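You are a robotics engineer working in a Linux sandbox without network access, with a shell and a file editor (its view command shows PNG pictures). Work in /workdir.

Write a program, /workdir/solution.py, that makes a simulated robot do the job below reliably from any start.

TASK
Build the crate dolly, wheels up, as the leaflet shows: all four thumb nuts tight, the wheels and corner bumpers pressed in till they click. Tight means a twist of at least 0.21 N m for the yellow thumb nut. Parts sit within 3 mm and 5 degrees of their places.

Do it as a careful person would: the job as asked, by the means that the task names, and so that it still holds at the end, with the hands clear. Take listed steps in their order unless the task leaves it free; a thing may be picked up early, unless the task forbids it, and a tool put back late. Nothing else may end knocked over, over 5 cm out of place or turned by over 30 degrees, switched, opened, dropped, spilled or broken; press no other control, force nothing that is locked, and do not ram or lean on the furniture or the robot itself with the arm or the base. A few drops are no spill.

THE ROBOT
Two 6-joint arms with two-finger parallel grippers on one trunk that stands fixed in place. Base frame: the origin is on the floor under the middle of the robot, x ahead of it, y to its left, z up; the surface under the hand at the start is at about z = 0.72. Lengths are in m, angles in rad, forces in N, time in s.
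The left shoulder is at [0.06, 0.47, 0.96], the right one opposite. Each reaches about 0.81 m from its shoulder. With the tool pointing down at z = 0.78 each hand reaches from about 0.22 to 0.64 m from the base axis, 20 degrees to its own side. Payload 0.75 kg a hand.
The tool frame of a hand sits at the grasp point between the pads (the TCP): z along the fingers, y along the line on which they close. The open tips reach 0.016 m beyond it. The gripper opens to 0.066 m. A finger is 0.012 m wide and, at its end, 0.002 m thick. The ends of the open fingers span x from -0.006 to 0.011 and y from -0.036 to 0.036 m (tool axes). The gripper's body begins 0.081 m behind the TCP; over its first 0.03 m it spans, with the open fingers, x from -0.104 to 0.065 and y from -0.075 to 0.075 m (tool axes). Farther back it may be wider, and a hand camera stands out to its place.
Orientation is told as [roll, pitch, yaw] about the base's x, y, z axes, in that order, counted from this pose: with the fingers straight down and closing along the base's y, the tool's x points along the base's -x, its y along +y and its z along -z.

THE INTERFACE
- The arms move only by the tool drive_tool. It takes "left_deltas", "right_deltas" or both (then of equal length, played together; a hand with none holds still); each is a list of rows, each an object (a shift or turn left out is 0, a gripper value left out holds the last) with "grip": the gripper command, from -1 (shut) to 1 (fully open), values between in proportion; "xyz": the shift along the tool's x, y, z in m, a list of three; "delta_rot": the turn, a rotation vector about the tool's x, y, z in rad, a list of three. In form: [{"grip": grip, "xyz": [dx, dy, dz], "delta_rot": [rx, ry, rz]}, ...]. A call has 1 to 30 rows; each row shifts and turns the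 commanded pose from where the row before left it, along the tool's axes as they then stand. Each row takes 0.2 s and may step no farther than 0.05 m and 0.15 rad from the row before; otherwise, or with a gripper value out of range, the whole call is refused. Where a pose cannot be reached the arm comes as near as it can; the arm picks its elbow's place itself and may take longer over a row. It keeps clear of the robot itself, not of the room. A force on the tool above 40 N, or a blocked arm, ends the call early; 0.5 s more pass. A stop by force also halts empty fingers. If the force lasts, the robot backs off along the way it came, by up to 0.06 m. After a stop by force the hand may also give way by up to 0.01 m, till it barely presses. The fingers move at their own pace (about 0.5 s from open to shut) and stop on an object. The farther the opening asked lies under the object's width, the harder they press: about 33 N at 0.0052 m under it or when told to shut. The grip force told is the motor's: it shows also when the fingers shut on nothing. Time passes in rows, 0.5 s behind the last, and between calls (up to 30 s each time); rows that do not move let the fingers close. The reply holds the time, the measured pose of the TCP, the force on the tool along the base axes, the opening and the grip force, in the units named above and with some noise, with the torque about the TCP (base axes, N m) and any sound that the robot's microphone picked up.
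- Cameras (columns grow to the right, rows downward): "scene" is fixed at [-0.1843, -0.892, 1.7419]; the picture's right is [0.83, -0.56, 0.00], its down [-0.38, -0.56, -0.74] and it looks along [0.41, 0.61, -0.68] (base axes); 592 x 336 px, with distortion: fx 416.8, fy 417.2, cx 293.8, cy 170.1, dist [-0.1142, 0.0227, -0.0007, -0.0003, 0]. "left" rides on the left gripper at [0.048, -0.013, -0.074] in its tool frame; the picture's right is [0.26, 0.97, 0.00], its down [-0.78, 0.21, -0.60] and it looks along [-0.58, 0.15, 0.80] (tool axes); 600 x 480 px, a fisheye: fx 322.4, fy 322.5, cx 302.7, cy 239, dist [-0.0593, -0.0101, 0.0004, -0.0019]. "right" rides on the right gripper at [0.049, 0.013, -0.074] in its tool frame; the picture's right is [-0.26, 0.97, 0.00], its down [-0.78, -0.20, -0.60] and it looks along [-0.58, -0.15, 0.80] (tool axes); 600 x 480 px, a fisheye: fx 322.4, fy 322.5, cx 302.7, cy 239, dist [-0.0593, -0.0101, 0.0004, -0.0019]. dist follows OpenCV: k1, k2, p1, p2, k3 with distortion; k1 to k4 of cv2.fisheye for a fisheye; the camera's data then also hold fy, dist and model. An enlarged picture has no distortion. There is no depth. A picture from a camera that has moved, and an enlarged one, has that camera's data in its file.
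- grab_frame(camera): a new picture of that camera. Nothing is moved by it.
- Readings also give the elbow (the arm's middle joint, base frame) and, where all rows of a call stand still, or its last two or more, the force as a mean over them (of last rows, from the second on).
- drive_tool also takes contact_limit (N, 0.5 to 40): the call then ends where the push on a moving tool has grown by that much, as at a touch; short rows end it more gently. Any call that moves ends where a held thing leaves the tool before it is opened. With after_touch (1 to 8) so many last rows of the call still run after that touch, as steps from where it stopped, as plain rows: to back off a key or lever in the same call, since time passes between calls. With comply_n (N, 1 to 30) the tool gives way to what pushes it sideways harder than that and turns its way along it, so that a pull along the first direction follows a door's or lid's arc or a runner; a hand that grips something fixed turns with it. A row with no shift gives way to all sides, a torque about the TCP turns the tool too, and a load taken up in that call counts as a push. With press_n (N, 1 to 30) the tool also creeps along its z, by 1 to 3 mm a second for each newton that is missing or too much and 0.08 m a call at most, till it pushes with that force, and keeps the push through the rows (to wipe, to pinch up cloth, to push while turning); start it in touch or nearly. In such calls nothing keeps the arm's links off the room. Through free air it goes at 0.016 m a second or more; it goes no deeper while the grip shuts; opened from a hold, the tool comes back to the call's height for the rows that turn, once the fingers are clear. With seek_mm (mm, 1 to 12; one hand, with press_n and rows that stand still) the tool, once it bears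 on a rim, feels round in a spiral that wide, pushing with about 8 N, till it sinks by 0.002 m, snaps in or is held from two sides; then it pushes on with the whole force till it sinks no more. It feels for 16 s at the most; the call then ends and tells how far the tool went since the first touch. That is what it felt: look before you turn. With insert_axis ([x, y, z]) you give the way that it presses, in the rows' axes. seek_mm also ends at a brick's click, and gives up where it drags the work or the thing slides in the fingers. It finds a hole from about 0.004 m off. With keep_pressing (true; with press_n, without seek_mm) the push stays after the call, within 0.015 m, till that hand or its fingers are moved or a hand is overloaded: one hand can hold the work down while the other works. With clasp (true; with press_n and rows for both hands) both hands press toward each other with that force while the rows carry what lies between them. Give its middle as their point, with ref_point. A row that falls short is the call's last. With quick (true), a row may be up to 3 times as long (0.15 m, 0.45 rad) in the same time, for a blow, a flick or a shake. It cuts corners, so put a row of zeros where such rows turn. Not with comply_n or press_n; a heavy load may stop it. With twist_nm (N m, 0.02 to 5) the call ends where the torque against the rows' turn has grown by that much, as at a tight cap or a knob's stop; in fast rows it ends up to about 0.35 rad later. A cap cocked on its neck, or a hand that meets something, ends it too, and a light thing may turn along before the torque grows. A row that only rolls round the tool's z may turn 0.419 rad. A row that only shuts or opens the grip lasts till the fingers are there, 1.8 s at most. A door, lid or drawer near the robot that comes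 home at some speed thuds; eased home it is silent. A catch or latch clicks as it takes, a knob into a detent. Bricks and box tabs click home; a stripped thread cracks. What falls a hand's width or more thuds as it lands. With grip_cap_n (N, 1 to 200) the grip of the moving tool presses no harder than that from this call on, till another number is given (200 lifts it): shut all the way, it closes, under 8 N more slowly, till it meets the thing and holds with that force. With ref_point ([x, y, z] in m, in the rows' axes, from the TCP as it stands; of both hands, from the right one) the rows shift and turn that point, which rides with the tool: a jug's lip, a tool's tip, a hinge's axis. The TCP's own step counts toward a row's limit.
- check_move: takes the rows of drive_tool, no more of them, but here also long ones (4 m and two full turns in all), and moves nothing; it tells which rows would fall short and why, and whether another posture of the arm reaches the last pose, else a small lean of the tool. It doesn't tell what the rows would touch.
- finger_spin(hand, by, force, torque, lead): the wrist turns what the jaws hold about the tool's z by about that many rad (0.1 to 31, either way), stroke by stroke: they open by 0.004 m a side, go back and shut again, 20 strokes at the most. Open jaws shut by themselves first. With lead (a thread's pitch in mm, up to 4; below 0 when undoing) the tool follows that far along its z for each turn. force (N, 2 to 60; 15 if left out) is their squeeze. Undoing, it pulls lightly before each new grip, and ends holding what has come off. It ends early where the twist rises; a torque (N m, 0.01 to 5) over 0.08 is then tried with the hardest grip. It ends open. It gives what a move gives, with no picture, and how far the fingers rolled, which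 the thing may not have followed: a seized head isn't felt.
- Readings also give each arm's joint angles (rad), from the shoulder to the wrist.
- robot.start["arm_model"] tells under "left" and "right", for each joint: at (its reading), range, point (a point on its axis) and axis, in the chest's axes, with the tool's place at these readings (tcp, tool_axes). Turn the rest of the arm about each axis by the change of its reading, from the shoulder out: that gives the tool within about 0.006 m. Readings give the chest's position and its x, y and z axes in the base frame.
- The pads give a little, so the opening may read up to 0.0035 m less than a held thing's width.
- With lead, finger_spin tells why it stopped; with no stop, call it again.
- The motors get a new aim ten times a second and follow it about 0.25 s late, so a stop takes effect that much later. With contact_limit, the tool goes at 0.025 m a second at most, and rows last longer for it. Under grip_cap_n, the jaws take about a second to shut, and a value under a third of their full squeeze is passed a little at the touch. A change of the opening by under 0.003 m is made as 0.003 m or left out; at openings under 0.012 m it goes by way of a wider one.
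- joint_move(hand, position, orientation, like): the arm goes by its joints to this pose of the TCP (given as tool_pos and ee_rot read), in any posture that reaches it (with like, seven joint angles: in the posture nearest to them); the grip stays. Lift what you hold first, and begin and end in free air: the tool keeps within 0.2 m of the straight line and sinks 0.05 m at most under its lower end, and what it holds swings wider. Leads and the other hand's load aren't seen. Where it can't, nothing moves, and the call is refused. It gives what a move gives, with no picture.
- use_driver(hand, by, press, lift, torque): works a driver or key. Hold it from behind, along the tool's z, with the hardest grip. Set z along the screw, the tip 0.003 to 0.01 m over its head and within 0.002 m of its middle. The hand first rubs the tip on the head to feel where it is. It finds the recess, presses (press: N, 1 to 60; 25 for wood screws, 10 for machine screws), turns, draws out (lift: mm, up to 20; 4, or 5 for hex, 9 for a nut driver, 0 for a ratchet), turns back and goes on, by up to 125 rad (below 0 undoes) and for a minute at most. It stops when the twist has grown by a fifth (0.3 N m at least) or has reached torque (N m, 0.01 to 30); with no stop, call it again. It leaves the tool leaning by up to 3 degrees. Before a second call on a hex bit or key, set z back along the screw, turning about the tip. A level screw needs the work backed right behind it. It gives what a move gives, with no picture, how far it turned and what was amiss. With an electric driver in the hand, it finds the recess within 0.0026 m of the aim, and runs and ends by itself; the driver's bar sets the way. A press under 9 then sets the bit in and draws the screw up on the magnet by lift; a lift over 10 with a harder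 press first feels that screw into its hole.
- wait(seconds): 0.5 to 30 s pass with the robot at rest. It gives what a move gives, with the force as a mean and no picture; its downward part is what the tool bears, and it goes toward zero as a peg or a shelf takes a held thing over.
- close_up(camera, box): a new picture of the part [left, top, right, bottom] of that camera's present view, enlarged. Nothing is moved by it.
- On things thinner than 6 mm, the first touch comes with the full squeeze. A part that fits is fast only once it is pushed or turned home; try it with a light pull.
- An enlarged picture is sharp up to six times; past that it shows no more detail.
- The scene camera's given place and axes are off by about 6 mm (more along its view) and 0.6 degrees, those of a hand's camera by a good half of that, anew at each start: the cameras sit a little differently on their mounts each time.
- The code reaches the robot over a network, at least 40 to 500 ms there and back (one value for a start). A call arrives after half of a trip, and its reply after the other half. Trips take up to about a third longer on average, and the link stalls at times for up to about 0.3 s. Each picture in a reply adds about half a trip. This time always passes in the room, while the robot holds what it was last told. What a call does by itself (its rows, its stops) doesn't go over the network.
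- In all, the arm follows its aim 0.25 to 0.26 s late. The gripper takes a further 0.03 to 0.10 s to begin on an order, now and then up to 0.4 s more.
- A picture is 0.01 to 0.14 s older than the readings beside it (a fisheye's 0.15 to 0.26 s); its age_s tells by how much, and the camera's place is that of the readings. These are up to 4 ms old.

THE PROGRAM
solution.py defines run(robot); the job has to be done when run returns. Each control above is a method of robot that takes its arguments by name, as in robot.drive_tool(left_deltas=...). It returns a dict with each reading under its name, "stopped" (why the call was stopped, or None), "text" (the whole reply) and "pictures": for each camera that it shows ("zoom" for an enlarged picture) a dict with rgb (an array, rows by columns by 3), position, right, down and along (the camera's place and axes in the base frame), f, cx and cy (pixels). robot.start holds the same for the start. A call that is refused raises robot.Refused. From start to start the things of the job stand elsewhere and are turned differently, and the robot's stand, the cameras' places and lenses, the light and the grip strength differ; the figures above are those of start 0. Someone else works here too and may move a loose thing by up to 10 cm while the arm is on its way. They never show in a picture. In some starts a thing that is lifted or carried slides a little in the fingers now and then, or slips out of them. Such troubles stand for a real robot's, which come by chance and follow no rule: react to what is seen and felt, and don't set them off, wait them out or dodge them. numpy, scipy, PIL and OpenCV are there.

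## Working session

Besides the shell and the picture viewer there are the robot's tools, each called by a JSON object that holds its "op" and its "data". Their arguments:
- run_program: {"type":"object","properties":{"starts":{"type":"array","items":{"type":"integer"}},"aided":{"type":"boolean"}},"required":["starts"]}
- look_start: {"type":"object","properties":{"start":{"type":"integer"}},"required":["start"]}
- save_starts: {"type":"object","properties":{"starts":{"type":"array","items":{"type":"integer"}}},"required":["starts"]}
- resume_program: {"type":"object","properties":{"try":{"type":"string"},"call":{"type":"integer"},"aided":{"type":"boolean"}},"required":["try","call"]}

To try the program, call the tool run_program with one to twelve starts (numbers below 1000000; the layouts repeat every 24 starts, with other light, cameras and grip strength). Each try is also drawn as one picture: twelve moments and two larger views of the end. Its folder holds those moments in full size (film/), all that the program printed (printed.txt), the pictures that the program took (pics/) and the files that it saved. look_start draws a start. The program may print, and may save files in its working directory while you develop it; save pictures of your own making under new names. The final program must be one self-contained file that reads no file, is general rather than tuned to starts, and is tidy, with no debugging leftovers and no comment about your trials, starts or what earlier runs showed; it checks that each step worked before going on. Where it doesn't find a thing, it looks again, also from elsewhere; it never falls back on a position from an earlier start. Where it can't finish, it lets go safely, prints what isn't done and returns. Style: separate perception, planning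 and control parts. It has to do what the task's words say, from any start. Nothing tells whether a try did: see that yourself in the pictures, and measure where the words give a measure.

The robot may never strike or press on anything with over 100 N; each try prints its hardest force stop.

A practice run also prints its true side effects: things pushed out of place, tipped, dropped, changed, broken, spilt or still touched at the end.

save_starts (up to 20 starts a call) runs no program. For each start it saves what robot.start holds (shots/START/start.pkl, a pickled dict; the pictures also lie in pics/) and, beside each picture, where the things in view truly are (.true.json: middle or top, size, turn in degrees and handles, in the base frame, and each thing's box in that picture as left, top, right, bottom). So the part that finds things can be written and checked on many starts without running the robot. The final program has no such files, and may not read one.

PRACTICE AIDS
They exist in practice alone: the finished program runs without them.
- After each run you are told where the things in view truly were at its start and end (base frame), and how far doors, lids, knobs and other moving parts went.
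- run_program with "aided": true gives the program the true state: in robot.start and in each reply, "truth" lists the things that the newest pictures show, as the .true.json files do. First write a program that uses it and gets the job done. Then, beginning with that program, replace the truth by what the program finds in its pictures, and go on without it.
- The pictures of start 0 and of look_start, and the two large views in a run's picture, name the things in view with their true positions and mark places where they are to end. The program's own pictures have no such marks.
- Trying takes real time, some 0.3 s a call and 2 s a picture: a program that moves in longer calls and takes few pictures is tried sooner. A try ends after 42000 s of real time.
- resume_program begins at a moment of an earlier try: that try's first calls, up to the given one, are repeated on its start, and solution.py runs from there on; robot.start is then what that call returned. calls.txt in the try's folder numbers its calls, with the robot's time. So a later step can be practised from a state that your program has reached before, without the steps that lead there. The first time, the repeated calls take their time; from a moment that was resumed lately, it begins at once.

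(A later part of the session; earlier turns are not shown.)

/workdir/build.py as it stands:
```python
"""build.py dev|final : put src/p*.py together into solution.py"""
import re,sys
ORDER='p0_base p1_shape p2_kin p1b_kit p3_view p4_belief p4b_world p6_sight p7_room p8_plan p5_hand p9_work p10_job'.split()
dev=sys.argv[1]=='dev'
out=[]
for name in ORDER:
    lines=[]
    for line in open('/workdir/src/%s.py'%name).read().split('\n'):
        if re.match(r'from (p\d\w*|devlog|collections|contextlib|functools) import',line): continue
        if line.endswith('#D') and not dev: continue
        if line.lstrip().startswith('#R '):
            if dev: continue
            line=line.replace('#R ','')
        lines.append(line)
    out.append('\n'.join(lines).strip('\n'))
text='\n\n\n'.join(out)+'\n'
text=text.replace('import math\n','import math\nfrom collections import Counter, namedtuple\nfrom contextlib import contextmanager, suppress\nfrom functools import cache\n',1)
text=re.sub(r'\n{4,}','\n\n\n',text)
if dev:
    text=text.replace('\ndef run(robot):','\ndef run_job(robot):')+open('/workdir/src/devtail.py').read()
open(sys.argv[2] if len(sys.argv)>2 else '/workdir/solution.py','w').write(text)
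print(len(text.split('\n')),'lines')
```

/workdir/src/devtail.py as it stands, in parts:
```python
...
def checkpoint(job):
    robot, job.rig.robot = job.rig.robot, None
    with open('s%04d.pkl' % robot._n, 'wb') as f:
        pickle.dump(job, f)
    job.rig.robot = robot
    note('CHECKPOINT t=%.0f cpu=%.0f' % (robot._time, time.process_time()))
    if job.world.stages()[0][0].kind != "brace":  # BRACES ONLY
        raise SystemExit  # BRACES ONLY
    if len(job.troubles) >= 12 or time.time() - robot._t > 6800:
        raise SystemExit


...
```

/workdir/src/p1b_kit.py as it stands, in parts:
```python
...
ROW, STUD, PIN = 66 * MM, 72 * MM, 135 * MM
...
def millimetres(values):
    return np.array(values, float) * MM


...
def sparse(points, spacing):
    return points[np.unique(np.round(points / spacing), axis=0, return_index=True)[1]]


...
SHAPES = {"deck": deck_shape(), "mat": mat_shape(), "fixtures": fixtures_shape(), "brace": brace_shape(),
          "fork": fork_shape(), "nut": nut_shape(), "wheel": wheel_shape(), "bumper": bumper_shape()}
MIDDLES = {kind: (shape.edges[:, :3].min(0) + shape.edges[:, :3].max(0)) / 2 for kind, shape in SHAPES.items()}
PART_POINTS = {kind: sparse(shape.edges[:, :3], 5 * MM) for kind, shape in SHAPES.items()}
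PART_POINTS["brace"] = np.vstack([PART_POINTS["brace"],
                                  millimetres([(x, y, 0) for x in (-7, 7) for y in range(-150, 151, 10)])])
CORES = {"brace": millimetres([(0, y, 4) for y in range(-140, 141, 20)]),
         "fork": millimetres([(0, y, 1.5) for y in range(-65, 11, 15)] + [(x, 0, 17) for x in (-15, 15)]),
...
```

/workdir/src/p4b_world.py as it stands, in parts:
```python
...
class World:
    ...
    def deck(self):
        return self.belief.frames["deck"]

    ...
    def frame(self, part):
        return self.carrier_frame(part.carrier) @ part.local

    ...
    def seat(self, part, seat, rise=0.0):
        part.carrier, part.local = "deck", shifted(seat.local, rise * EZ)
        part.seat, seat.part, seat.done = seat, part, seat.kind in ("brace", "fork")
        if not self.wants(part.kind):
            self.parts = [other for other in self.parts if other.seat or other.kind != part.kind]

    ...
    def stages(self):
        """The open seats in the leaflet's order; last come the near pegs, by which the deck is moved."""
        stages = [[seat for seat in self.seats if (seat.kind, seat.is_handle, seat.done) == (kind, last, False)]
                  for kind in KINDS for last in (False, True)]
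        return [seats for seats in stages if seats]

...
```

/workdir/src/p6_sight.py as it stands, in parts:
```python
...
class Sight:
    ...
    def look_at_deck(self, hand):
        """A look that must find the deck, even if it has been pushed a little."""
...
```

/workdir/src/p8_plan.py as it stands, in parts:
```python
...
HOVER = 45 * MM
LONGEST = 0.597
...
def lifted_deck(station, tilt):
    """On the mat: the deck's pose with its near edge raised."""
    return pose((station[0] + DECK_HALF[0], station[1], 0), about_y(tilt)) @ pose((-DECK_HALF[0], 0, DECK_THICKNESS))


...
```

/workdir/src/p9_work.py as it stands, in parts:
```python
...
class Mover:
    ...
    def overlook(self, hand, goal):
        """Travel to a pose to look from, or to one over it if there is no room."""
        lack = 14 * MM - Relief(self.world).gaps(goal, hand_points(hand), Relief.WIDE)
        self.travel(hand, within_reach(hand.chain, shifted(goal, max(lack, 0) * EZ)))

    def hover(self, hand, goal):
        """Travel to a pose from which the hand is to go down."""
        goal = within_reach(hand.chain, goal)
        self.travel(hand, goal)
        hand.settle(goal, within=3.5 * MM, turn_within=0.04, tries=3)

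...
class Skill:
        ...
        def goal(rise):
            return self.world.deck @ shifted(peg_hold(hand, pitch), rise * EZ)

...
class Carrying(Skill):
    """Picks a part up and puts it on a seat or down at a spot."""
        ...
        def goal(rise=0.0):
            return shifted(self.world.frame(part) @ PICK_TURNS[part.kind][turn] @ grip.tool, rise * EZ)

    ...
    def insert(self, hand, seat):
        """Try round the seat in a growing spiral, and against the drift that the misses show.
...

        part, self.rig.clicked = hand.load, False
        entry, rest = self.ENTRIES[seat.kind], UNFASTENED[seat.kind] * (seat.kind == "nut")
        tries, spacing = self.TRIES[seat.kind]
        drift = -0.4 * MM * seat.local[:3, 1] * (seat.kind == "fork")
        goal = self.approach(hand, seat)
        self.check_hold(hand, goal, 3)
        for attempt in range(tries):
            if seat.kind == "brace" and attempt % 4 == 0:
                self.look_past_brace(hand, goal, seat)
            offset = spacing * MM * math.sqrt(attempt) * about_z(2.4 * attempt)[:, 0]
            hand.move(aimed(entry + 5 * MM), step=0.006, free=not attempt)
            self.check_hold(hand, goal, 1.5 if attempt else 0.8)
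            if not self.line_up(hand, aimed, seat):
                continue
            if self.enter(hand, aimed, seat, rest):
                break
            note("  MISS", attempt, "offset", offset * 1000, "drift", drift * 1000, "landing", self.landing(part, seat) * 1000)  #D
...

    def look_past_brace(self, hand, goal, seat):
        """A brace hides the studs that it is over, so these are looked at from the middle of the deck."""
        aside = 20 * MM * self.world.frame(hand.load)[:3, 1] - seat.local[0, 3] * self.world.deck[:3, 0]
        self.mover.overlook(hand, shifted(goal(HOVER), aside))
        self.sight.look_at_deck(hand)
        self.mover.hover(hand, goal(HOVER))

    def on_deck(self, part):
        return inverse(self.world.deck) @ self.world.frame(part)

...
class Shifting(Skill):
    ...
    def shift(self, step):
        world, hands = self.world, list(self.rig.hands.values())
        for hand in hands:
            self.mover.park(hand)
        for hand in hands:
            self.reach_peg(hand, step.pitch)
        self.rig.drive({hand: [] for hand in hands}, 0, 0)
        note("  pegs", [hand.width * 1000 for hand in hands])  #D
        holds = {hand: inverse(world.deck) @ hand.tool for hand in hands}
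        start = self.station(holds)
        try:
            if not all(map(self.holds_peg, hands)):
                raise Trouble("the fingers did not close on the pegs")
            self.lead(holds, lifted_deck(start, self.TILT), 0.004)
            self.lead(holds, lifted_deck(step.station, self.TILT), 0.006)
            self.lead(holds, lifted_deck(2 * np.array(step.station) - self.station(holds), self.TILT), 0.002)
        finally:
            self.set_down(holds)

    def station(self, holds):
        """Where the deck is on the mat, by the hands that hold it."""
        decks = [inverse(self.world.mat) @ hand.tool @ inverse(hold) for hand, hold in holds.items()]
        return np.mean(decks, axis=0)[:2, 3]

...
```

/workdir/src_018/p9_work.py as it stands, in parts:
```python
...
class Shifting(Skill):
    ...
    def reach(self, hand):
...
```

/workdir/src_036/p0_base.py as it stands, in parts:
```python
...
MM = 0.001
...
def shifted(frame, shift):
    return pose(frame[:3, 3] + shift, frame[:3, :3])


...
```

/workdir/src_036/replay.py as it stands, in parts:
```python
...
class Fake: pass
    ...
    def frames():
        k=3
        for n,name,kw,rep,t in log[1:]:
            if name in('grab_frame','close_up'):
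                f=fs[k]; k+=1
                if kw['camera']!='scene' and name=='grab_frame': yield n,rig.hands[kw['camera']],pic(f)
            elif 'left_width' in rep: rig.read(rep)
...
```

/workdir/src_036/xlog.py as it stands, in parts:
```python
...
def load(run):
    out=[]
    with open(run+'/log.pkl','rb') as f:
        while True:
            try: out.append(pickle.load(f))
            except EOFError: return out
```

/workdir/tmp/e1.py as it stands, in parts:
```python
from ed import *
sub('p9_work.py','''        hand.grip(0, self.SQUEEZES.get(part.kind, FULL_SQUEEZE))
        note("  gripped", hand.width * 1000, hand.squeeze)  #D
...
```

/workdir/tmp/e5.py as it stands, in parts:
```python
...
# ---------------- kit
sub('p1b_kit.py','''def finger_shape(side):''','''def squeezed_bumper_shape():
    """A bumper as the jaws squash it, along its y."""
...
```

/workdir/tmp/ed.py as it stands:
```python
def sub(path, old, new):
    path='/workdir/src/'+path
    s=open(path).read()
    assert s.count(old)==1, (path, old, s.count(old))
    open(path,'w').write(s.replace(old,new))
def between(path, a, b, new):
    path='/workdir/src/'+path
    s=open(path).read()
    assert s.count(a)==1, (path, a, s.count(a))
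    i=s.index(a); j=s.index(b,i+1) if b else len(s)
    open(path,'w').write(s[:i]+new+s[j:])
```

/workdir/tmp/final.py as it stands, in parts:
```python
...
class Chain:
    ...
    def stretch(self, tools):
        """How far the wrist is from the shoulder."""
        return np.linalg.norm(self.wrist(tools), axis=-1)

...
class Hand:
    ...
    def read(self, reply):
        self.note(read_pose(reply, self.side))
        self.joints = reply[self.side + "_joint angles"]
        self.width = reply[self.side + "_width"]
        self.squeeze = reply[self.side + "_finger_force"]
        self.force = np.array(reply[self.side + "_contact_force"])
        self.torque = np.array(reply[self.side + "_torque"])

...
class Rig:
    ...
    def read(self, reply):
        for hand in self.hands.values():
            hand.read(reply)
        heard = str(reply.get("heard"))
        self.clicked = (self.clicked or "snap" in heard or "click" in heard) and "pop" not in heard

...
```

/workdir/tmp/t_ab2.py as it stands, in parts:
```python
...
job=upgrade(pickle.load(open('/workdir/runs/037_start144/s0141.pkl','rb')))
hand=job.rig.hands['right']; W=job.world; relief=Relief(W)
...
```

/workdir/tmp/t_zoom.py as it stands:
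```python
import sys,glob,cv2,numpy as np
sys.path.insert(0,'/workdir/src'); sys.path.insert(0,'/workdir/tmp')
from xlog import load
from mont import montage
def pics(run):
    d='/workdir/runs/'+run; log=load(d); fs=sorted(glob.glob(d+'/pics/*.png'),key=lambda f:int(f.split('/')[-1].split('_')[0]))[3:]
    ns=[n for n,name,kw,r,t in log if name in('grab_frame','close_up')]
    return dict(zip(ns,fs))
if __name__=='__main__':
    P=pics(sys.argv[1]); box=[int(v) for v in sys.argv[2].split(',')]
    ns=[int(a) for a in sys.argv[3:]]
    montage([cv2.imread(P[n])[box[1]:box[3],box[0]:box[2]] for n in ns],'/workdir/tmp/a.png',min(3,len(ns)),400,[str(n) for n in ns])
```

```bash
cd /workdir/tmp; cat > t_fs.py <<'E'
from off import *
def dump(run,a,b):
  for n,name,kw,rep,t in load('/workdir/runs/'+run):
    if a<=n<=b and name!='grab_frame':
        side='right'
        rows=kw.get(side+'_deltas',[])
        print(n,name,[np.round(np.array(r.get('xyz',[0]))*1000).astype(int).tolist() for r in rows][:12])
        print('    ',rep['stopped'] and rep['stopped'][:60],np.array(rep[side+'_tool_pos'])*1000,rep[side+'_contact_force'],rep[side+'_joint angles'],rep['left_width'],rep['right_width'],rep.get('heard'), rep['left_contact_force'])
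dump('038_start115',115,121); dump('038_start115',144,147); print(); dump('038_start123',150,157)
E
python3 t_fs.py; grep -n "go right" ../runs/038_start115/x.txt | sed -n 18,34p
```

```text
115 drive_tool [[0, 0, -1], [-16, -6, 0], [-20, -9, -12], [-18, -10, 0], [-18, -10, 0], [-18, -10, 0], [-18, -10, 0], [-18, -10, 3], [-17, -10, 7], [-18, -10, 0], [-17, -10, 2], [4, 1, 17]]
     None [ 511.2 -102.5  800.1] [-14.6, -10.0, -1.0] [0.632, 0.958, 0.0, 0.908, 0.162, 1.208, -0.942] 0.0661 0.0395 None [0.5, -0.6, -0.4]
116 drive_tool [[0, -5, -6], [0]]
     None [ 515.3 -101.5  805.7] [-14.2, -9.9, -0.9] [0.628, 0.963, 0.0, 0.878, 0.161, 1.225, -0.942] 0.0661 0.0395 None [1.9, 0.1, -1.1]
118 drive_tool [[-9, 0, -27], [13, -12, 16], [6, -14, -2], [6, -14, -1], [7, -14, -1], [1, -1, 10], [0], [0]]
     None [ 571.7 -127.3  806.1] [-17.8, -10.3, -1.2] [0.539, 1.178, 0.0, 0.45, 0.157, 1.435, -1.002] 0.0661 0.0395 None [1.2, 0.3, -0.3]
120 drive_tool [[-7, 1, -25], [-8, 13, 2], [-6, 14, 2], [-6, 14, 2], [-6, 14, 2], [8, 3, 27], [0], [0]]
     stopped in row 4 (right hand): the force on the tool passed  [ 557.3 -126.   791.4] [-16.1, -9.3, -0.5] [0.555, 1.159, 0.0, 0.534, 0.155, 1.412, -0.984] 0.0661 0.0395 None [0.4, -0.6, 0.2]
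121 joint_move []
     None [ 558.1 -128.4  789.2] [9.5, 5.9, -4.5] [0.55, 1.164, 0.0, 0.531, 0.155, 1.415, -0.984] 0.0661 0.0395 None [2.1, 0.4, -1.4]
144 drive_tool [[-4, 0, -12], [12, -10, 15], [2, -11, -2], [3, -11, -1], [3, -11, -1], [3, -11, -1], [6, -11, 8], [0, 0, 0], [0], [0]]
     None [ 580.9 -123.6  804.8] [-2.7, -1.5, -0.8] [0.499, 1.168, 0.0, 0.496, 0.284, 1.356, -1.072] 0.0661 0.0395 None [0.2, 0.3, 1.0]
146 drive_tool [[-7, 0, -13], [-8, 14, -9], [-4, 13, 1], [-4, 13, 1], [-3, 13, 1], [-3, 13, 1], [12, 3, 26], [0], [0]]
     stopped in row 4 (right hand): the force on the tool passed  [ 562.6 -125.6  780.3] [-9.6, -4.3, -1.2] [0.511, 1.14, 0.0, 0.632, 0.288, 1.302, -1.068] 0.0661 0.0395 None [-0.5, 0.1, 0.9]
147 joint_move []
     None [ 562.7 -125.6  780.6] [4.2, 2.5, -3.8] [0.511, 1.14, 0.0, 0.63, 0.288, 1.304, -1.068] 0.0661 0.0395 None [0.4, 0.6, 0.5]

150 drive_tool [[0]]
     None [ 421.7 -162.   759.4] [-0.3, -1.2, 8.3] [0.764, 0.66, 0.0, 1.66, -0.22, 0.712, 0.845] 0.0112 0.0112 None [-1.7, -0.6, 6.7]
151 drive_tool [[-9, 3, -12], [-3, 1, -7], [-1, 0, -2], [-1, 0, -2], [-1, 0, -2], [-1, 0, -2], [-1, 0, -2], [-1, 0, -2], [0, -1, -1], [0, -1, 0], [0]]
     None [ 424.2 -163.3  781.1] [-5.2, -3.6, -8.6] [0.733, 0.658, 0.0, 1.56, -0.103, 0.897, 0.723] 0.0112 0.0112 None [-1.0, 1.3, -6.7]
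152 drive_tool [[8, -1, -2], [6, -1, 0], [6, -1, 0], [6, -1, 0], [6, -1, 0], [6, -1, 0], [6, -1, 0], [6, -1, 0], [6, -1, 0], [6, -1, 0], [6, -1, 0], [6, -1, 0]]
     stopped in row 16 (left hand): the held thing left the tool; [ 336.2 -181.   777.6] [2.6, 2.4, -3.1] [0.846, 0.485, 0.0, 1.911, -0.113, 0.73, 0.853] 0.0 0.0112 None [0.1, -1.0, -0.3]
153 joint_move []
     None [ 336.2 -181.   777.4] [1.3, 2.0, -3.8] [0.846, 0.485, 0.0, 1.913, -0.113, 0.73, 0.853] 0.0 0.0112 None [-0.4, 0.3, -2.2]
154 joint_move []
     None [ 336.1 -181.   777.3] [-0.2, -0.6, -6.1] [0.846, 0.487, 0.0, 1.913, -0.113, 0.73, 0.853] 0.0 0.0112 None [-0.4, 0.4, -1.9]
155 drive_tool [[40, -2, -11], [-4, 1, 8], [-3, 0, 2], [-3, 0, 2], [-3, 0, 2], [-3, 0, 2], [-3, 0, 2], [-3, 0, 2], [-3, 0, 2], [-3, 0, 2], [-3, 0, 2], [-3, 0, 2]]
     None [ 332.7 -183.8  765.1] [-7.9, -10.7, 12.4] [0.876, 0.485, 0.0, 1.986, -0.23, 0.607, 0.979] 0.0 0.0112 None [-1.4, 1.1, -1.5]
156 drive_tool [[1, -4, -5], [0], [0]]
     stopped in row 3 (right hand): the force on the tool passed  [ 334.7 -184.4  766.8] [2.0, 3.9, -2.5] [0.871, 0.482, 0.0, 1.986, -0.23, 0.606, 0.979] 0.03 0.0264 None [0.9, -1.1, 1.1]
157 joint_move []
     None [ 334.4 -184.1  766.8] [0.9, 1.7, 0.4] [0.871, 0.482, 0.0, 1.986, -0.23, 0.606, 0.979] 0.03 0.0248 None [1.2, -0.7, -2.7]
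193:90 go right 13 [ 303.9 -201.5  861.5] lean 0 q [ 8.1  2.1 20.   0.4  9.2  4.4] miss [-2.   0.1 -1.2 -2.5  2.   2. ]
197:92 go right 9 [ 298.7 -395.6  861.5] lean 0 q [ 2.8 -1.1 24.2  0.4  8.2  1.6] miss [ 0.9  0.1 -0.2 -0.8  1.1 -3. ]
200:94 go right 11 [ 531.4 -393.5  861.5] lean 0 q [ 1.4  5.3 14.9  0.4 11.2  0.9] miss [ 3.1  1.9  1.6  3.9  0.9 -3.1]
207:96 go right 8 [ 658.1 -394.6  854.4] lean 10 q [ 1.1  9.   8.3  0.3 12.4  0.9] miss [-0.3 -1.6 -1.6  3.1 -2.6 -5.2]
212:98 go right 9 [ 666.2 -586.7  854.4] lean 10 q [-2.2  9.8  6.9  0.6 13.  -0.9] miss [ 2.1  3.1 -0.1  2.7 -0.5  4.6]
216:100 go right 8 [ 548.9 -588.   861.5] lean 0 q [-2.6  6.3 13.1  0.5 12.  -1.1] miss [-2.1 -0.5  0.4 -3.  -1.6 -1.9]
219:102 go right 12 [ 294.3 -585.2  861.5] lean 0 q [-4.8 -0.7 23.8  0.4  8.2 -2.4] miss [-0.5  0.2  0.2  1.8  2.4 -6.7]
223:105 go right 14 [ 404.1 -270.7  799.3] lean 8 q [  4.4   4.   19.6   2.3   7.1 -12.2] miss [-0.9  0.1 -0.5  1.3  1.1  6. ]
232:115 go right 12 [513.2 -98.6 805.9] lean 8 q [ 6.3  9.6  9.1  1.6 12.1 -9.4] miss [  5.5   1.5   6.9   7.4 -11.7  -2.2]
238:118 go right 6 [ 567.2 -123.4  804.3] lean 8 q [  5.4  11.7   4.6   1.6  14.3 -10. ] miss [-1.1  1.2 -0.4  4.2 -1.3  0.6]
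246:122 go right 11 [462.4 -96.8 805.5] lean 8 q [ 6.9  7.9 12.1  1.6 10.5 -9. ] miss [ 1.7  0.7 -0.4  2.1 -3.5 -2.4]
257:131 go right 4 [ 462.2 -102.   806.5] lean 16 q [  6.4   7.3  13.5   3.2   9.  -10.4] miss [-0.7  1.8 -1.5 -0.1  4.6  7.5]
266:141 go right 7 [ 512.7 -101.1  807. ] lean 16 q [  5.8   8.9  10.4   3.   10.7 -10.5] miss [-0.8  3.   2.2 10.5 -1.5  1.9]
272:144 go right 8 [ 578.4 -119.6  806.2] lean 16 q [  5.   11.7   5.    2.9  13.6 -10.7] miss [ 1.4  1.8  3.8  8.6 -5.  -0.9]
280:148 go right 6 [ 566.5 -139.7  810.2] lean 16 q [  4.8  10.1   7.9   3.   12.3 -11.2] miss [ 0.   2.3  0.5  8.6 -2.9  1.5]
291:156 go right 4 [ 566.6 -143.5  811.7] lean 24 q [  4.3   9.4   9.5   4.6  10.9 -12.6] miss [-0.6  1.7 -1.3  8.4  3.5  3. ]
300:168 go right 5 [ 512.4 -103.3  808.6] lean 24 q [  5.5   8.4  11.7   4.7   9.5 -12. ] miss [ 2.8 -1.1  1.4  9.1 -3.1 -3. ]
```

```bash
cd /workdir/tmp; python3 - <<'E'
from ed import *
sub('p9_work.py','''attempt % 4 == 0:
''','''attempt % 4 == 3:
''')
between('p9_work.py','    def look_past_brace(self, hand, goal, seat):','    def on_deck(self, part):','''    def look_past_brace(self, hand, goal, seat):
        """A brace hides the studs that it is over, so it is taken aside for a look: inwards, if that is in reach."""
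        over = shifted(goal(HOVER), 20 * MM * self.world.frame(hand.load)[:3, 1])
        inwards, nearer = (shifted(over, -x * self.world.deck[:3, 0]) for x in (seat.local[0, 3], ROW))
        self.mover.overlook(hand, inwards if hand.chain.stretch(inwards) < LONGEST - 25 * MM else nearer)
        self.sight.look_at_deck(hand)
        self.mover.hover(hand, goal(HOVER))

''')
sub('p9_work.py','''self.station(holds), self.TILT), 0.002)
        finally:''','''self.station(holds), self.TILT), 0.002)
        except Stopped:
            self.rig.belief.frames["deck"] = world.mat @ lifted_deck(self.station(holds), self.TILT)
            raise
        finally:''')
sub('devtail.py','''    if job.world.stages()[0][0].kind != "brace":  # BRACES ONLY
        raise SystemExit  # BRACES ONLY
''','')
E
cd ..; sed -n 1,30p src/p0_base.py; grep -n "STOP" runs/03[3-7]*/x.txt | cut -c1-140
```

```text
"""Builds the crate dolly in the leaflet's order: braces, forks, thumb nuts, wheels, bumpers.

Perception fits the outlines of the mat, the deck and the parts to the hand cameras' pictures, which also
corrects the arms' readings. Planning chooses each step anew from what is known, and has the deck moved
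nearer where a seat is out of reach. Control carries a step out and checks it by sight, feel or sound.
Poses are 4 x 4 matrices; lengths are in metres and angles in radians unless told otherwise.
"""
import math

import cv2
import numpy as np
from scipy.spatial import ConvexHull
from scipy.spatial.transform import Rotation
from devlog import note, show  #D

MM = 0.001
DEG = math.pi / 180
EX, EY, EZ = np.eye(3)


# ======================================================================
# Rigid motions
# ======================================================================

def unit(v):
    v = np.asarray(v, float)
    return v / np.maximum(np.linalg.norm(v, axis=-1, keepdims=True), 1e-12)


def distance(a, b):
runs/033_start112/x.txt:1112:1077 STOP ['stopped in row 3 (right hand): it sank and bears again, or is held from two sides; the commanded po
runs/033_start112/x.txt:1150:1115 STOP ['stopped in row 3 (left hand): it sank and bears again, or is held from two sides; the commanded pos
runs/033_start115/x.txt:1278:1225 STOP ['stopped in row 3 (left hand): it sank and bears again, or is held from two sides; the commanded pos
runs/033_start115/x.txt:1325:1259 STOP ['stopped in row 3 (left hand): it sank and bears again, or is held from two sides; the commanded pos
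runs/033_start115/x.txt:1338:1271 STOP ['stopped in row 3 (left hand): it sank and bears again, or is held from two sides; the commanded pos
runs/033_start115/x.txt:1362:1284 STOP ['stopped in row 3 (left hand): it sank and bears again, or is held from two sides; the commanded pos
runs/033_start115/x.txt:1408:1321 STOP ['stopped in row 3 (left hand): it sank and bears again, or is held from two sides; the commanded pos
runs/033_start115/x.txt:1516:1421 STOP ['stopped in row 3 (right hand): it sank and bears again, or is held from two sides; the commanded po
runs/033_start115/x.txt:1541:1432 STOP ['stopped in row 3 (right hand): it sank and bears again, or is held from two sides; the commanded po
runs/033_start115/x.txt:1590:1467 STOP ['stopped in row 3 (left hand): it sank and bears again, or is held from two sides; the commanded pos
runs/033_start115/x.txt:1648:1517 STOP ['stopped in row 3 (right hand): it sank and bears again, or is held from two sides; the commanded po
runs/033_start115/x.txt:1672:1527 STOP ['stopped in row 3 (right hand): it sank and bears again, or is held from two sides; the commanded po
runs/033_start115/x.txt:1779:1613 STOP ['stopped in row 3 (left hand): it sank and bears again, or is held from two sides; the commanded pos
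runs/033_start120/x.txt:1023:985 STOP ['stopped in row 3 (left hand): it sank and bears again, or is held from two sides; the commanded pose
runs/033_start120/x.txt:1060:1019 STOP ['stopped in row 3 (left hand): it sank and bears again, or is held from two sides; the commanded pos
runs/033_start120/x.txt:1099:1058 STOP ['stopped in row 3 (right hand): it sank and bears again, or is held from two sides; the commanded po
runs/033_start121/x.txt:937:880 STOP ['stopped in row 3 (right hand): it sank and bears again, or is held from two sides; the commanded pose
runs/033_start121/x.txt:1146:1074 STOP ['stopped in row 3 (right hand): it sank and bears again, or is held from two sides; the commanded po
runs/033_start121/x.txt:1158:1084 STOP ['stopped in row 3 (right hand): it sank and bears again, or is held from two sides; the commanded po
runs/033_start122/x.txt:313:207 STOP ['stopped in row 5 (right hand): the held thing left the tool; the commanded pose is now the measured o
runs/033_start123/x.txt:225:175 STOP ['stopped in row 8 (right hand): the held thing left the tool; the commanded pose is now the measured o
runs/033_start124/x.txt:1051:1043 STOP ['stopped in row 3 (right hand): it sank and bears again, or is held from two sides; the commanded po
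runs/033_start125/x.txt:334:234 STOP ['stopped in row 10 (right hand): the held thing left the tool; the commanded pose is now the measured 
runs/033_start125/x.txt:434:312 STOP ['right hand out of reach, approached as far as the arm can: row 5 (row 5: joint 2 at its end (1 is at 
runs/033_start125/x.txt:1058:964 STOP ['stopped in row 2 (right hand): the force on the tool passed its limit at 40 N (the readings are from
runs/033_start125/x.txt:1146:1069 STOP ['stopped in row 3 (right hand): it sank and bears again, or is held from two sides; the commanded po
runs/033_start125/x.txt:1389:1296 STOP ['stopped in row 3 (right hand): it sank and bears again, or is held from two sides; the commanded po
runs/033_start125/x.txt:1392:1299 STOP ['stopped in row 3 (right hand): it sank and bears again, or is held from two sides; the commanded po
runs/033_start125/x.txt:1538:1432 STOP ['stopped in row 3 (right hand): it sank and bears again, or is held from two sides; the commanded po
runs/033_start125/x.txt:1562:1441 STOP ['stopped in row 3 (right hand): it sank and bears again, or is held from two sides; the commanded po
runs/033_start126/x.txt:932:903 STOP ['stopped in row 3 (left hand): it sank and bears again, or is held from two sides; the commanded pose 
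runs/033_start126/x.txt:962:933 STOP ['stopped in row 5 (left hand): the held thing left the tool; the commanded pose is now the measured on
runs/033_start126/x.txt:1160:1112 STOP ['stopped in row 10 (right hand): the held thing left the tool; the commanded pose is now the measure
runs/033_start127/x.txt:300:224 STOP ['stopped in row 7 (left hand): the held thing left the tool; the commanded pose is now the measured on
runs/033_start127/x.txt:1291:1219 STOP ['stopped in row 3 (left hand): it sank and bears again, or is held from two sides; the commanded pos
runs/033_start128/x.txt:1060:1035 STOP ['stopped in row 3 (right hand): it sank and bears again, or is held from two sides; the commanded po
runs/033_start129/x.txt:1030:1022 STOP ['stopped in row 3 (left hand): it sank and bears again, or is held from two sides; the commanded pos
runs/034_start130/x.txt:910:940 STOP ['stopped in row 5 (right hand): the held thing left the tool; the commanded pose is now the measured o
runs/034_start131/x.txt:902:908 STOP ['stopped in row 3 (right hand): it sank and bears again, or is held from two sides; the commanded pose
runs/034_start131/x.txt:1000:994 STOP ['stopped in row 3 (left hand): it sank and bears again, or is held from two sides; the commanded pose
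runs/034_start132/x.txt:1025:989 STOP ['stopped in row 3 (right hand): it sank and bears again, or is held from two sides; the commanded pos
runs/034_start133/x.txt:241:163 STOP ['stopped in row 8 (left hand): the held thing left the tool; the commanded pose is now the measured on
runs/034_start133/x.txt:1218:1134 STOP ['stopped in row 3 (left hand): it sank and bears again, or is held from two sides; the commanded pos
runs/034_start134/x.txt:217:153 STOP ['stopped in row 5 (left hand): the held thing left the tool; the commanded pose is now the measured on
runs/034_start134/x.txt:270:202 STOP ['stopped in row 10 (left hand): the held thing left the tool; the commanded pose is now the measured o
runs/034_start134/x.txt:405:312 STOP ['stopped in row 5 (right hand): the held thing left the tool; the commanded pose is now the measured o
runs/034_start134/x.txt:1120:1140 STOP ['stopped in row 7 (right hand): the held thing left the tool; the commanded pose is now the measured
runs/034_start134/x.txt:1250:1266 STOP ['stopped in row 3 (left hand): it sank and bears again, or is held from two sides; the commanded pos
runs/034_start134/x.txt:1279:1299 STOP ['stopped in row 3 (right hand): it sank and bears again, or is held from two sides; the commanded po
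runs/034_start134/x.txt:1314:1340 STOP ['stopped in row 7 (right hand): the held thing left the tool; the commanded pose is now the measured
runs/034_start134/x.txt:1404:1432 STOP ['stopped in row 3 (right hand): it sank and bears again, or is held from two sides; the commanded po
runs/034_start135/x.txt:979:991 STOP ['stopped in row 3 (right hand): it sank and bears again, or is held from two sides; the commanded pose
runs/034_start136/x.txt:1104:1026 STOP ['stopped in row 3 (left hand): it sank and bears again, or is held from two sides; the commanded pos
runs/034_start136/x.txt:1109:1030 STOP ['stopped in row 3 (left hand): it sank and bears again, or is held from two sides; the commanded pos
runs/034_start138/x.txt:1437:1257 STOP ['stopped in row 3 (left hand): it sank and bears again, or is held from two sides; the commanded pos
runs/034_start138/x.txt:1591:1405 STOP ['stopped in row 3 (right hand): it sank and bears again, or is held from two sides; the commanded po
runs/034_start139/x.txt:1199:1156 STOP ['stopped in row 3 (left hand): it sank and bears again, or is held from two sides; the commanded pos
runs/034_start140/x.txt:1045:983 STOP ['stopped in row 3 (right hand): it sank and bears again, or is held from two sides; the commanded pos
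runs/034_start141/x.txt:1044:1057 STOP ['stopped in row 3 (left hand): it sank and bears again, or is held from two sides; the commanded pos
runs/034_start141/x.txt:1082:1096 STOP ['stopped in row 3 (right hand): it sank and bears again, or is held from two sides; the commanded po
runs/034_start141/x.txt:1193:1220 STOP ['stopped in row 3 (right hand): it sank and bears again, or is held from two sides; the commanded po
runs/037_start154/x.txt:981:955 STOP ['stopped in row 3 (left hand): it sank and bears again, or is held from two sides; the commanded pose 
runs/037_start154/x.txt:1007:967 STOP ['stopped in row 3 (left hand): it sank and bears again, or is held from two sides; the commanded pose
runs/037_start154/x.txt:1143:1108 STOP ['stopped in row 3 (left hand): it sank and bears again, or is held from two sides; the commanded pos
runs/037_start154/x.txt:1146:1113 STOP ['stopped in row 3 (left hand): it sank and bears again, or is held from two sides; the commanded pos
runs/037_start154/x.txt:1251:1239 STOP ['stopped in row 3 (right hand): it sank and bears again, or is held from two sides; the commanded po
runs/037_start156/x.txt:241:174 STOP ['stopped in row 15 (right hand): the held thing left the tool; the commanded pose is now the measured 
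runs/037_start156/x.txt:1669:1327 STOP ['stopped in row 3 (right hand): it sank and bears again, or is held from two sides; the commanded po
runs/037_start156/x.txt:1838:1484 STOP ['stopped in row 3 (right hand): it sank and bears again, or is held from two sides; the commanded po
runs/037_start156/x.txt:1898:1551 STOP ['stopped in row 3 (left hand): it sank and bears again, or is held from two sides; the commanded pos
runs/037_start157/x.txt:1105:1095 STOP ['stopped in row 3 (left hand): it sank and bears again, or is held from two sides; the commanded pos
runs/037_start157/x.txt:1200:1206 STOP ['stopped in row 3 (left hand): it sank and bears again, or is held from two sides; the commanded pos
runs/037_start158/x.txt:288:224 STOP ['stopped in row 1 (left hand): the held thing left the tool; the commanded pose is now the measured on
runs/037_start158/x.txt:749:757 STOP ['stopped in row 6 (left hand): the held thing left the tool; the commanded pose is now the measured on
runs/037_start158/x.txt:964:1017 STOP ['stopped in row 3 (left hand): it sank and bears again, or is held from two sides; the commanded pose
runs/037_start158/x.txt:1018:1080 STOP ['stopped in row 7 (right hand): the held thing left the tool; the commanded pose is now the measured
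runs/037_start158/x.txt:1170:1212 STOP ['stopped in row 3 (right hand): it sank and bears again, or is held from two sides; the commanded po
runs/037_start158/x.txt:1222:1271 STOP ['stopped in row 3 (left hand): it sank and bears again, or is held from two sides; the commanded pos
runs/037_start158/x.txt:1343:1383 STOP ['stopped in row 3 (right hand): it sank and bears again, or is held from two sides; the commanded po
runs/037_start159/x.txt:135:73 STOP ['stopped in row 5 (right hand): the held thing left the tool; the commanded pose is now the measured on
runs/037_start159/x.txt:385:290 STOP ['stopped in row 7 (left hand): the held thing left the tool; the commanded pose is now the measured on
runs/037_start159/x.txt:1130:1070 STOP ['stopped in row 3 (right hand): it sank and bears again, or is held from two sides; the commanded po
runs/037_start160/x.txt:1127:1097 STOP ['stopped in row 3 (right hand): it sank and bears again, or is held from two sides; the commanded po
runs/037_start160/x.txt:1175:1148 STOP ['stopped in row 3 (left hand): it sank and bears again, or is held from two sides; the commanded pos
runs/037_start161/x.txt:1078:1093 STOP ['stopped in row 3 (left hand): it sank and bears again, or is held from two sides; the commanded pos
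runs/037_start162/x.txt:1205:1213 STOP ['stopped in row 3 (right hand): it sank and bears again, or is held from two sides; the commanded po
runs/037_start162/x.txt:1251:1252 STOP ['stopped in row 3 (right hand): it sank and bears again, or is held from two sides; the commanded po
runs/037_start163/x.txt:1102:1112 STOP ['stopped in row 3 (right hand): it sank and bears again, or is held from two sides; the commanded po
runs/037_start163/x.txt:1280:1313 STOP ['stopped in row 3 (right hand): it sank and bears again, or is held from two sides; the commanded po
runs/037_start164/x.txt:1345:1129 STOP ['stopped in row 3 (left hand): it sank and bears again, or is held from two sides; the commanded pos
runs/037_start164/x.txt:1388:1173 STOP ['stopped in row 3 (right hand): it sank and bears again, or is held from two sides; the commanded po
```

```bash
cd /workdir/tmp; tail -22 t_fake.py; cat > t_fake_retry.py <<'E'
import sys; sys.path.insert(0,'/workdir/src')
import p9_work, collections, runpy
cnt=collections.Counter(); old=p9_work.Carrying.line_up; peek=p9_work.Carrying.look_past_brace
def line_up(s,hand,goal,seat):
    cnt[seat]+=1
    return old(s,hand,goal,seat) and (seat.kind!='brace' or cnt[seat]>(12 if seat.name=='far' else 4))
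def lp(s,hand,goal,seat):
    peek(s,hand,goal,seat); print('peeked',seat)
p9_work.Carrying.line_up=line_up; p9_work.Carrying.look_past_brace=lp
runpy.run_path('t_fake.py',run_name='__main__')
E
(timeout 550 python3 t_fake_retry.py 0 19 | grep -v "nut was" > r1.txt &  timeout 550 python3 t_fake.py 1 10 | grep -v "nut was" > r2.txt; wait); cat r1.txt r2.txt
```

```text
                if 'grip' in row:
                    assert -1<=row['grip']<=1; s.w[k]=(row['grip']+1)/2*.066; s.tw=0
                    if row['grip']==-1: s.w[k]=st.grip.width-.001 if isinstance(st,Carry) else .011 if isinstance(st,Shift) or k!=st.hand.side else .0285 if st.seat.kind=='nut' else 0
        s._time+=.2*len(rows or kw.get('left_deltas'))+.8
        if sys._getframe(4).f_locals.get('force',0).__class__ is int and sys._getframe(4).f_locals.get('force',0)>20: s.heard='snap'
        return s.reply()
def go(lay):
    rig,w=setup(lay); R=Robot(rig.robot.start); job=Job(R); R.job=job; R.step=None
    job.rig.belief.frames.update(rig.belief.frames); job.world.parts=w.parts
    for n in('mat','deck'): job.rig.belief.loosen(n,spreads(1,1,.001,.001))
    S=job.sight; S.look=S.look_at_deck=lambda hand:(setattr(R,'_n',R._n+1),setattr(R,'_time',R._time+.5)); S.locate=lambda v,p,w:(w==3 and job.world.put(p,job.world.carrier_frame(R.step.spot.carrier)@R.step.spot.local),True)[1]; S.locate_load=lambda *a:True
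    def refit(view,part,spread,frame=None):
        if part.kind=='nut': frame=job.world.deck@shifted(part.seat.local,max(0,7.5-R.spun.get(part.seat,0)/6.283*1.25)*MM*EZ)
        return frame,.6
    S.refit=refit; job.find_missing=lambda:False
    old=job.skill_for
    def sf(step): R.step=step; return old(step)
    job.skill_for=sf; p10_job.checkpoint=lambda j:None
    devlog.S.f=open('fake.txt','w'); devlog.S.robot=R
    for h in job.rig.hands.values(): h.restart()
    job.build(); job.finish(); job.report(); print(lay,'calls',R._n,'time %.0f'%R._time,'troubles',job.troubles)
for a in sys.argv[1:]: go(int(a))
peeked near brace
peeked far brace
peeked far brace
peeked far brace
The dolly is built.
1 calls 981 time 1660 troubles []
The dolly is built.
10 calls 1074 time 1829 troubles []Traceback (most recent call last):
  File "/workdir/tmp/t_fake_retry.py", line 10, in <module>
    runpy.run_path('t_fake.py',run_name='__main__')
    ~~~~~~~~~~~~~~^^^^^^^^^^^^^^^^^^^^^^^^^^^^^^^^^
  File "<frozen runpy>", line 294, in run_path
  File "<frozen runpy>", line 98, in _run_module_code
  File "<frozen runpy>", line 88, in _run_code
  File "t_fake.py", line 54, in <module>
    for a in sys.argv[1:]: go(int(a))
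                           ~~^^^^^^^^
  File "t_fake.py", line 53, in go
    job.build(); job.finish(); job.report(); print(lay,'calls',R._n,'time %.0f'%R._time,'troubles',job.troubles)
    ~~~~~~~~~^^
  File "/workdir/src/p10_job.py", line 103, in build
    if self.tidy_up() or self.regain_bearings() or self.find_missing():
       ~~~~~~~~~~~~^^
  File "/workdir/src/p10_job.py", line 154, in tidy_up
    self.unload(hand)
    ~~~~~~~~~~~^^^^^^
  File "/workdir/src/p10_job.py", line 163, in unload
    self.carrying.put_down(hand, step.spot)
    ~~~~~~~~~~~~~~~~~~~~~~^^^^^^^^^^^^^^^^^
  File "/workdir/src/p9_work.py", line 336, in put_down
    if not self.sight.locate(self.sight.look(hand), part, 3):
           ~~~~~~~~~~~~~~~~~^^^^^^^^^^^^^^^^^^^^^^^^^^^^^^^^
  File "t_fake.py", line 43, in <lambda>
    S=job.sight; S.look=S.look_at_deck=lambda hand:(setattr(R,'_n',R._n+1),setattr(R,'_time',R._time+.5)); S.locate=lambda v,p,w:(w==3 and job.world.put(p,job.world.carrier_frame(R.step.spot.carrier)@R.step.spot.local),True)[1]; S.locate_load=lambda *a:True
                                                                                                                                                                                   ^^^^^^^^^^^^^^^^^^^
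AttributeError: 'NoneType' object has no attribute 'carrier'
```

```bash
cd /workdir; rm -rf src_039; cp -r src src_039; python3 build.py final; python3 tmp/lint.py solution.py; awk 'length>120' solution.py | wc -l; grep -n "#D\|note(\"\|show(\|checkpoint\|open(" solution.py; python3 -c "import solution"
```

```text
3344 lines
once: ['__len__', '__str__']
undefined: ['refusal']
attr never read: []
twice: ['PART_POINTS']
0
```

```bash
cd /workdir/tmp; sed -i 's/(w==3 and job.world.put/(w==3 and R.step.spot and job.world.put/' t_fake.py; python3 - <<'E'
from ed import *
sub('p1b_kit.py','''PART_POINTS = {kind: sparse(shape.edges[:, :3], 5 * MM) for kind, shape in SHAPES.items()}
PART_POINTS["brace"] = np.vstack([PART_POINTS["brace"],
                                  millimetres([(x, y, 0) for x in (-7, 7) for y in range(-150, 151, 10)])])
''','''BROAD_FACES = {"brace": millimetres([(x, y, 0) for x in (-7, 7) for y in range(-150, 151, 10)])}
PART_POINTS = {kind: np.vstack([sparse(shape.edges[:, :3], 5 * MM), *BROAD_FACES.get(kind, ())])
               for kind, shape in SHAPES.items()}
''')
E
(timeout 550 python3 t_fake_retry.py 0 | grep -v "nut was" > r1.txt &  timeout 550 python3 t_fake_retry.py 19 | grep -v "nut was" > r2.txt; wait); cat r1.txt r2.txt; cd /workdir; rm -rf src_039; cp -r src src_039; python3 build.py final; python3 tmp/lint.py solution.py; awk 'length>120' solution.py | wc -l; python3 -c "import solution"
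```

```text
peeked near brace
peeked far brace
peeked far brace
peeked far brace
peeked near brace
peeked far brace
peeked far brace
peeked far brace
3344 lines
once: ['__len__', '__str__']
undefined: ['refusal']
attr never read: []
twice: []
0Traceback (most recent call last):
  File "/workdir/tmp/t_fake_retry.py", line 10, in <module>
    runpy.run_path('t_fake.py',run_name='__main__')
    ~~~~~~~~~~~~~~^^^^^^^^^^^^^^^^^^^^^^^^^^^^^^^^^
  File "<frozen runpy>", line 294, in run_path
  File "<frozen runpy>", line 98, in _run_module_code
  File "<frozen runpy>", line 88, in _run_code
  File "t_fake.py", line 54, in <module>
    for a in sys.argv[1:]: go(int(a))
                           ~~^^^^^^^^
  File "t_fake.py", line 53, in go
    job.build(); job.finish(); job.report(); print(lay,'calls',R._n,'time %.0f'%R._time,'troubles',job.troubles)
    ~~~~~~~~~^^
  File "/workdir/src/p10_job.py", line 113, in build
    self.reconsider()
    ~~~~~~~~~~~~~~~^^
  File "/workdir/src/p10_job.py", line 135, in reconsider
    self.scout.view(self.world.frame(part)[:3, 3], [part.kind], True, 0.2)
    ~~~~~~~~~~~~~~~^^^^^^^^^^^^^^^^^^^^^^^^^^^^^^^^^^^^^^^^^^^^^^^^^^^^^^^
  File "/workdir/src/p10_job.py", line 32, in view
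    return self.sight.scan(self.sight.look(hand), kinds, point if thorough else None)
           ~~~~~~~~~~~~~~~^^^^^^^^^^^^^^^^^^^^^^^^^^^^^^^^^^^^^^^^^^^^^^^^^^^^^^^^^^^
  File "/workdir/src/p6_sight.py", line 482, in scan
    self.recheck(view, part)
    ~~~~~~~~~~~~^^^^^^^^^^^^
  File "/workdir/src/p6_sight.py", line 408, in recheck
    if distance(frame[:3, 3], view.eye) > 0.8 * self.RANGE or not (view.shows_deck or view.shows_mat):
                              ^^^^^^^^
AttributeError: 'tuple' object has no attribute 'eye'
Traceback (most recent call last):
  File "/workdir/tmp/t_fake_retry.py", line 10, in <module>
    runpy.run_path('t_fake.py',run_name='__main__')
    ~~~~~~~~~~~~~~^^^^^^^^^^^^^^^^^^^^^^^^^^^^^^^^^
  File "t_fake.py", line 54, in <module>
    for a in sys.argv[1:]: go(int(a))
                           ~~^^^^^^^^
  File "t_fake.py", line 53, in go
    job.build(); job.finish(); job.report(); print(lay,'calls',R._n,'time %.0f'%R._time,'troubles',job.troubles)
    ~~~~~~~~~^^
  File "/workdir/src/p10_job.py", line 113, in build
    self.reconsider()
    ~~~~~~~~~~~~~~~^^
  File "/workdir/src/p10_job.py", line 135, in reconsider
    self.scout.view(self.world.frame(part)[:3, 3], [part.kind], True, 0.2)
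    ~~~~~~~~~~~~~~~^^^^^^^^^^^^^^^^^^^^^^^^^^^^^^^^^^^^^^^^^^^^^^^^^^^^^^^
  File "/workdir/src/p10_job.py", line 32, in view
    return self.sight.scan(self.sight.look(hand), kinds, point if thorough else None)
           ~~~~~~~~~~~~~~~^^^^^^^^^^^^^^^^^^^^^^^^^^^^^^^^^^^^^^^^^^^^^^^^^^^^^^^^^^^
  File "/workdir/src/p6_sight.py", line 482, in scan
    self.recheck(view, part)
    ~~~~~~~~~~~~^^^^^^^^^^^^
  File "/workdir/src/p6_sight.py", line 408, in recheck
    if distance(frame[:3, 3], view.eye) > 0.8 * self.RANGE or not (view.shows_deck or view.shows_mat):
                              ^^^^^^^^
AttributeError: 'tuple' object has no attribute 'eye'
```

```bash
cd /workdir/tmp; timeout 550 python3 t_fake_retry.py 0 >/dev/null 2>&1; grep "STEP\|TROUBLE" fake.txt | cut -c1-170 | head -30; grep -A8 -m1 TROUBLE fake.txt | cut -c1-170; sed -n 1,34p t_fake.py
```

```text
2 STEP carry right brace [-135. -172.   10.] grip 5 cost 1.1 to near
40 STEP carry right brace [-135.  172.   10.] grip 9 cost 2.6 to far
95 TROUBLE the far brace does not go on 
102 STEP carry left nut [-191.9  166.6   -7.2] grip 0 cost 0.0 to ('mat', array([-20., 330.,   0.]))
120 STEP Shift(station=(-0.05, 0.022), pitch=8)
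145 STEP None
95 TROUBLE the far brace does not go on 
96 go right 8 [469.  -56.8 811.1] lean 31 q [  6.5   7.8  13.1   6.1   8.  -13. ] miss [-0.  0. -0.  0.  0. -0.]
102 STEP carry left nut [-191.9  166.6   -7.2] grip 0 cost 0.0 to ('mat', array([-20., 330.,   0.]))
104 go right 19 [ 305.  -500.   955.7] lean 0 q [-1.2 -3.  22.5 -0.  12.  -1.2] miss [-0.  0.  0.  0. -0.  0.]
105 go left 16 [254.1 136.5 782.5] lean 0 q [-10.4   4.5  19.5   0.    7.4 -10.4] miss [ 0. -0.  0. -0. -0.  0.]
110   at grip [-0. -0.  0. -0.  0.  0.]
111   gripped 28.40 33.00
114 go left 29 [417.5 296.5 789.7] lean 0 q [-4.5  4.6 19.   0.   7.8 19. ] miss [-0. -0.  0. -0. -0.  0.]
120 STEP Shift(station=(-0.05, 0.022), pitch=8)
"""smoke test of the control code with an ideal arm and no pictures"""
import sys; sys.path.insert(0,'/workdir/src')
import t_plan, devlog
from t_plan import *
from p10_job import *
import p10_job
class Refused(Exception): pass
class Robot:
    Refused=Refused
    def __init__(s,start):
        s.start=start; s.cmd={k:read_pose(start,k) for k in SIDES}; s.w={k:.066 for k in SIDES}; s._n=0; s._time=0; s.heard=None; s.spun={}; s.tw=0
    def reply(s):
        r=dict(s.start,stopped=None,text='',heard=s.heard,time=s._time); s.heard=None; s._n+=1
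        for k in SIDES:
            h=s.job.rig.hands[k]; T=h.chain.forward(h.chain.solve(s.cmd[k])-h.lead(h.goal)) if s.moved.get(k) else h.chain.forward(h.q)
            r[k+'_tool_pos']=T[:3,3]; r[k+'_ee_rot']=Rotation.from_matrix(T[:3,:3]@DOWN).as_euler('xyz'); r[k+'_width']=s.w[k]; r[k+'_finger_force']=33.
            r[k+'_torque']=-s.tw*T[:3,2]; r[k+'_contact_force']=[0,0,0]
        return r
    def joint_move(s,hand,position,orientation,like):
        s.cmd[hand]=pose(position,Rotation.from_euler('xyz',orientation).as_matrix()@DOWN); s.moved={hand:1}; return s.reply()
    def drive_tool(s,quick=False,**kw):
        s.moved={}; st=s.step
        for k in SIDES:
            rows=kw.get(k+'_deltas')
            if not rows: continue
            assert 1<=len(rows)<=30; s.moved[k]=1
            for row in rows:
                x,r=np.array(row.get('xyz',[0,0,0.])),np.array(row.get('delta_rot',[0,0,0.]))
                assert np.linalg.norm(x)<=.05 and np.linalg.norm(r)<=(.45 if quick else .15),row
                s.cmd[k]=s.cmd[k]@pose(x,turn(r))
                if isinstance(st,Fasten) and st.seat.kind=='nut' and s.w[k]<.03 and k==st.hand.side:
                    s.spun[st.seat]=s.spun.get(st.seat,0)+r[2]; s.tw=max(0,s.spun[st.seat]-37.7)*.75
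                if 'grip' in row:
                    assert -1<=row['grip']<=1; s.w[k]=(row['grip']+1)/2*.066; s.tw=0
```

```bash
cd /workdir/tmp; python3 - <<'E'
s=open('t_fake_retry.py').read()
s=s.replace("runpy.run_path","""pd=p9_work.Carrying.put_down
def put_down(s,hand,spot):
    part=hand.load; pd(s,hand,spot); print('put down',part.kind,'z %.1f'%(part.local[2,3]*1000),'spot z %.1f'%(spot.local[2,3]*1000)); part.local=spot.local
p9_work.Carrying.put_down=put_down
runpy.run_path""")
open('t_fake_retry.py','w').write(s)
E
(timeout 550 python3 t_fake_retry.py 0 2>&1 | grep -v "nut was" | tail -12 > r1.txt &  timeout 550 python3 t_fake_retry.py 19 2>&1 | grep -v "nut was" | tail -12 > r2.txt; wait); cat r1.txt r2.txt
```

```text
peeked near brace
peeked far brace
peeked far brace
peeked far brace
put down brace z 2.0 spot z 4.0
The dolly is built.
Setback (1 x): the far brace does not go on.
0 calls 1058 time 1726 troubles ['the far brace does not go on']
peeked near brace
put down brace z 4.0 spot z 4.0
peeked far brace
peeked far brace
peeked far brace
put down brace z 2.0 spot z 4.0
The dolly is built.
Setback (1 x): the far brace does not go on.
19 calls 1130 time 1895 troubles ['the far brace does not go on']
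```

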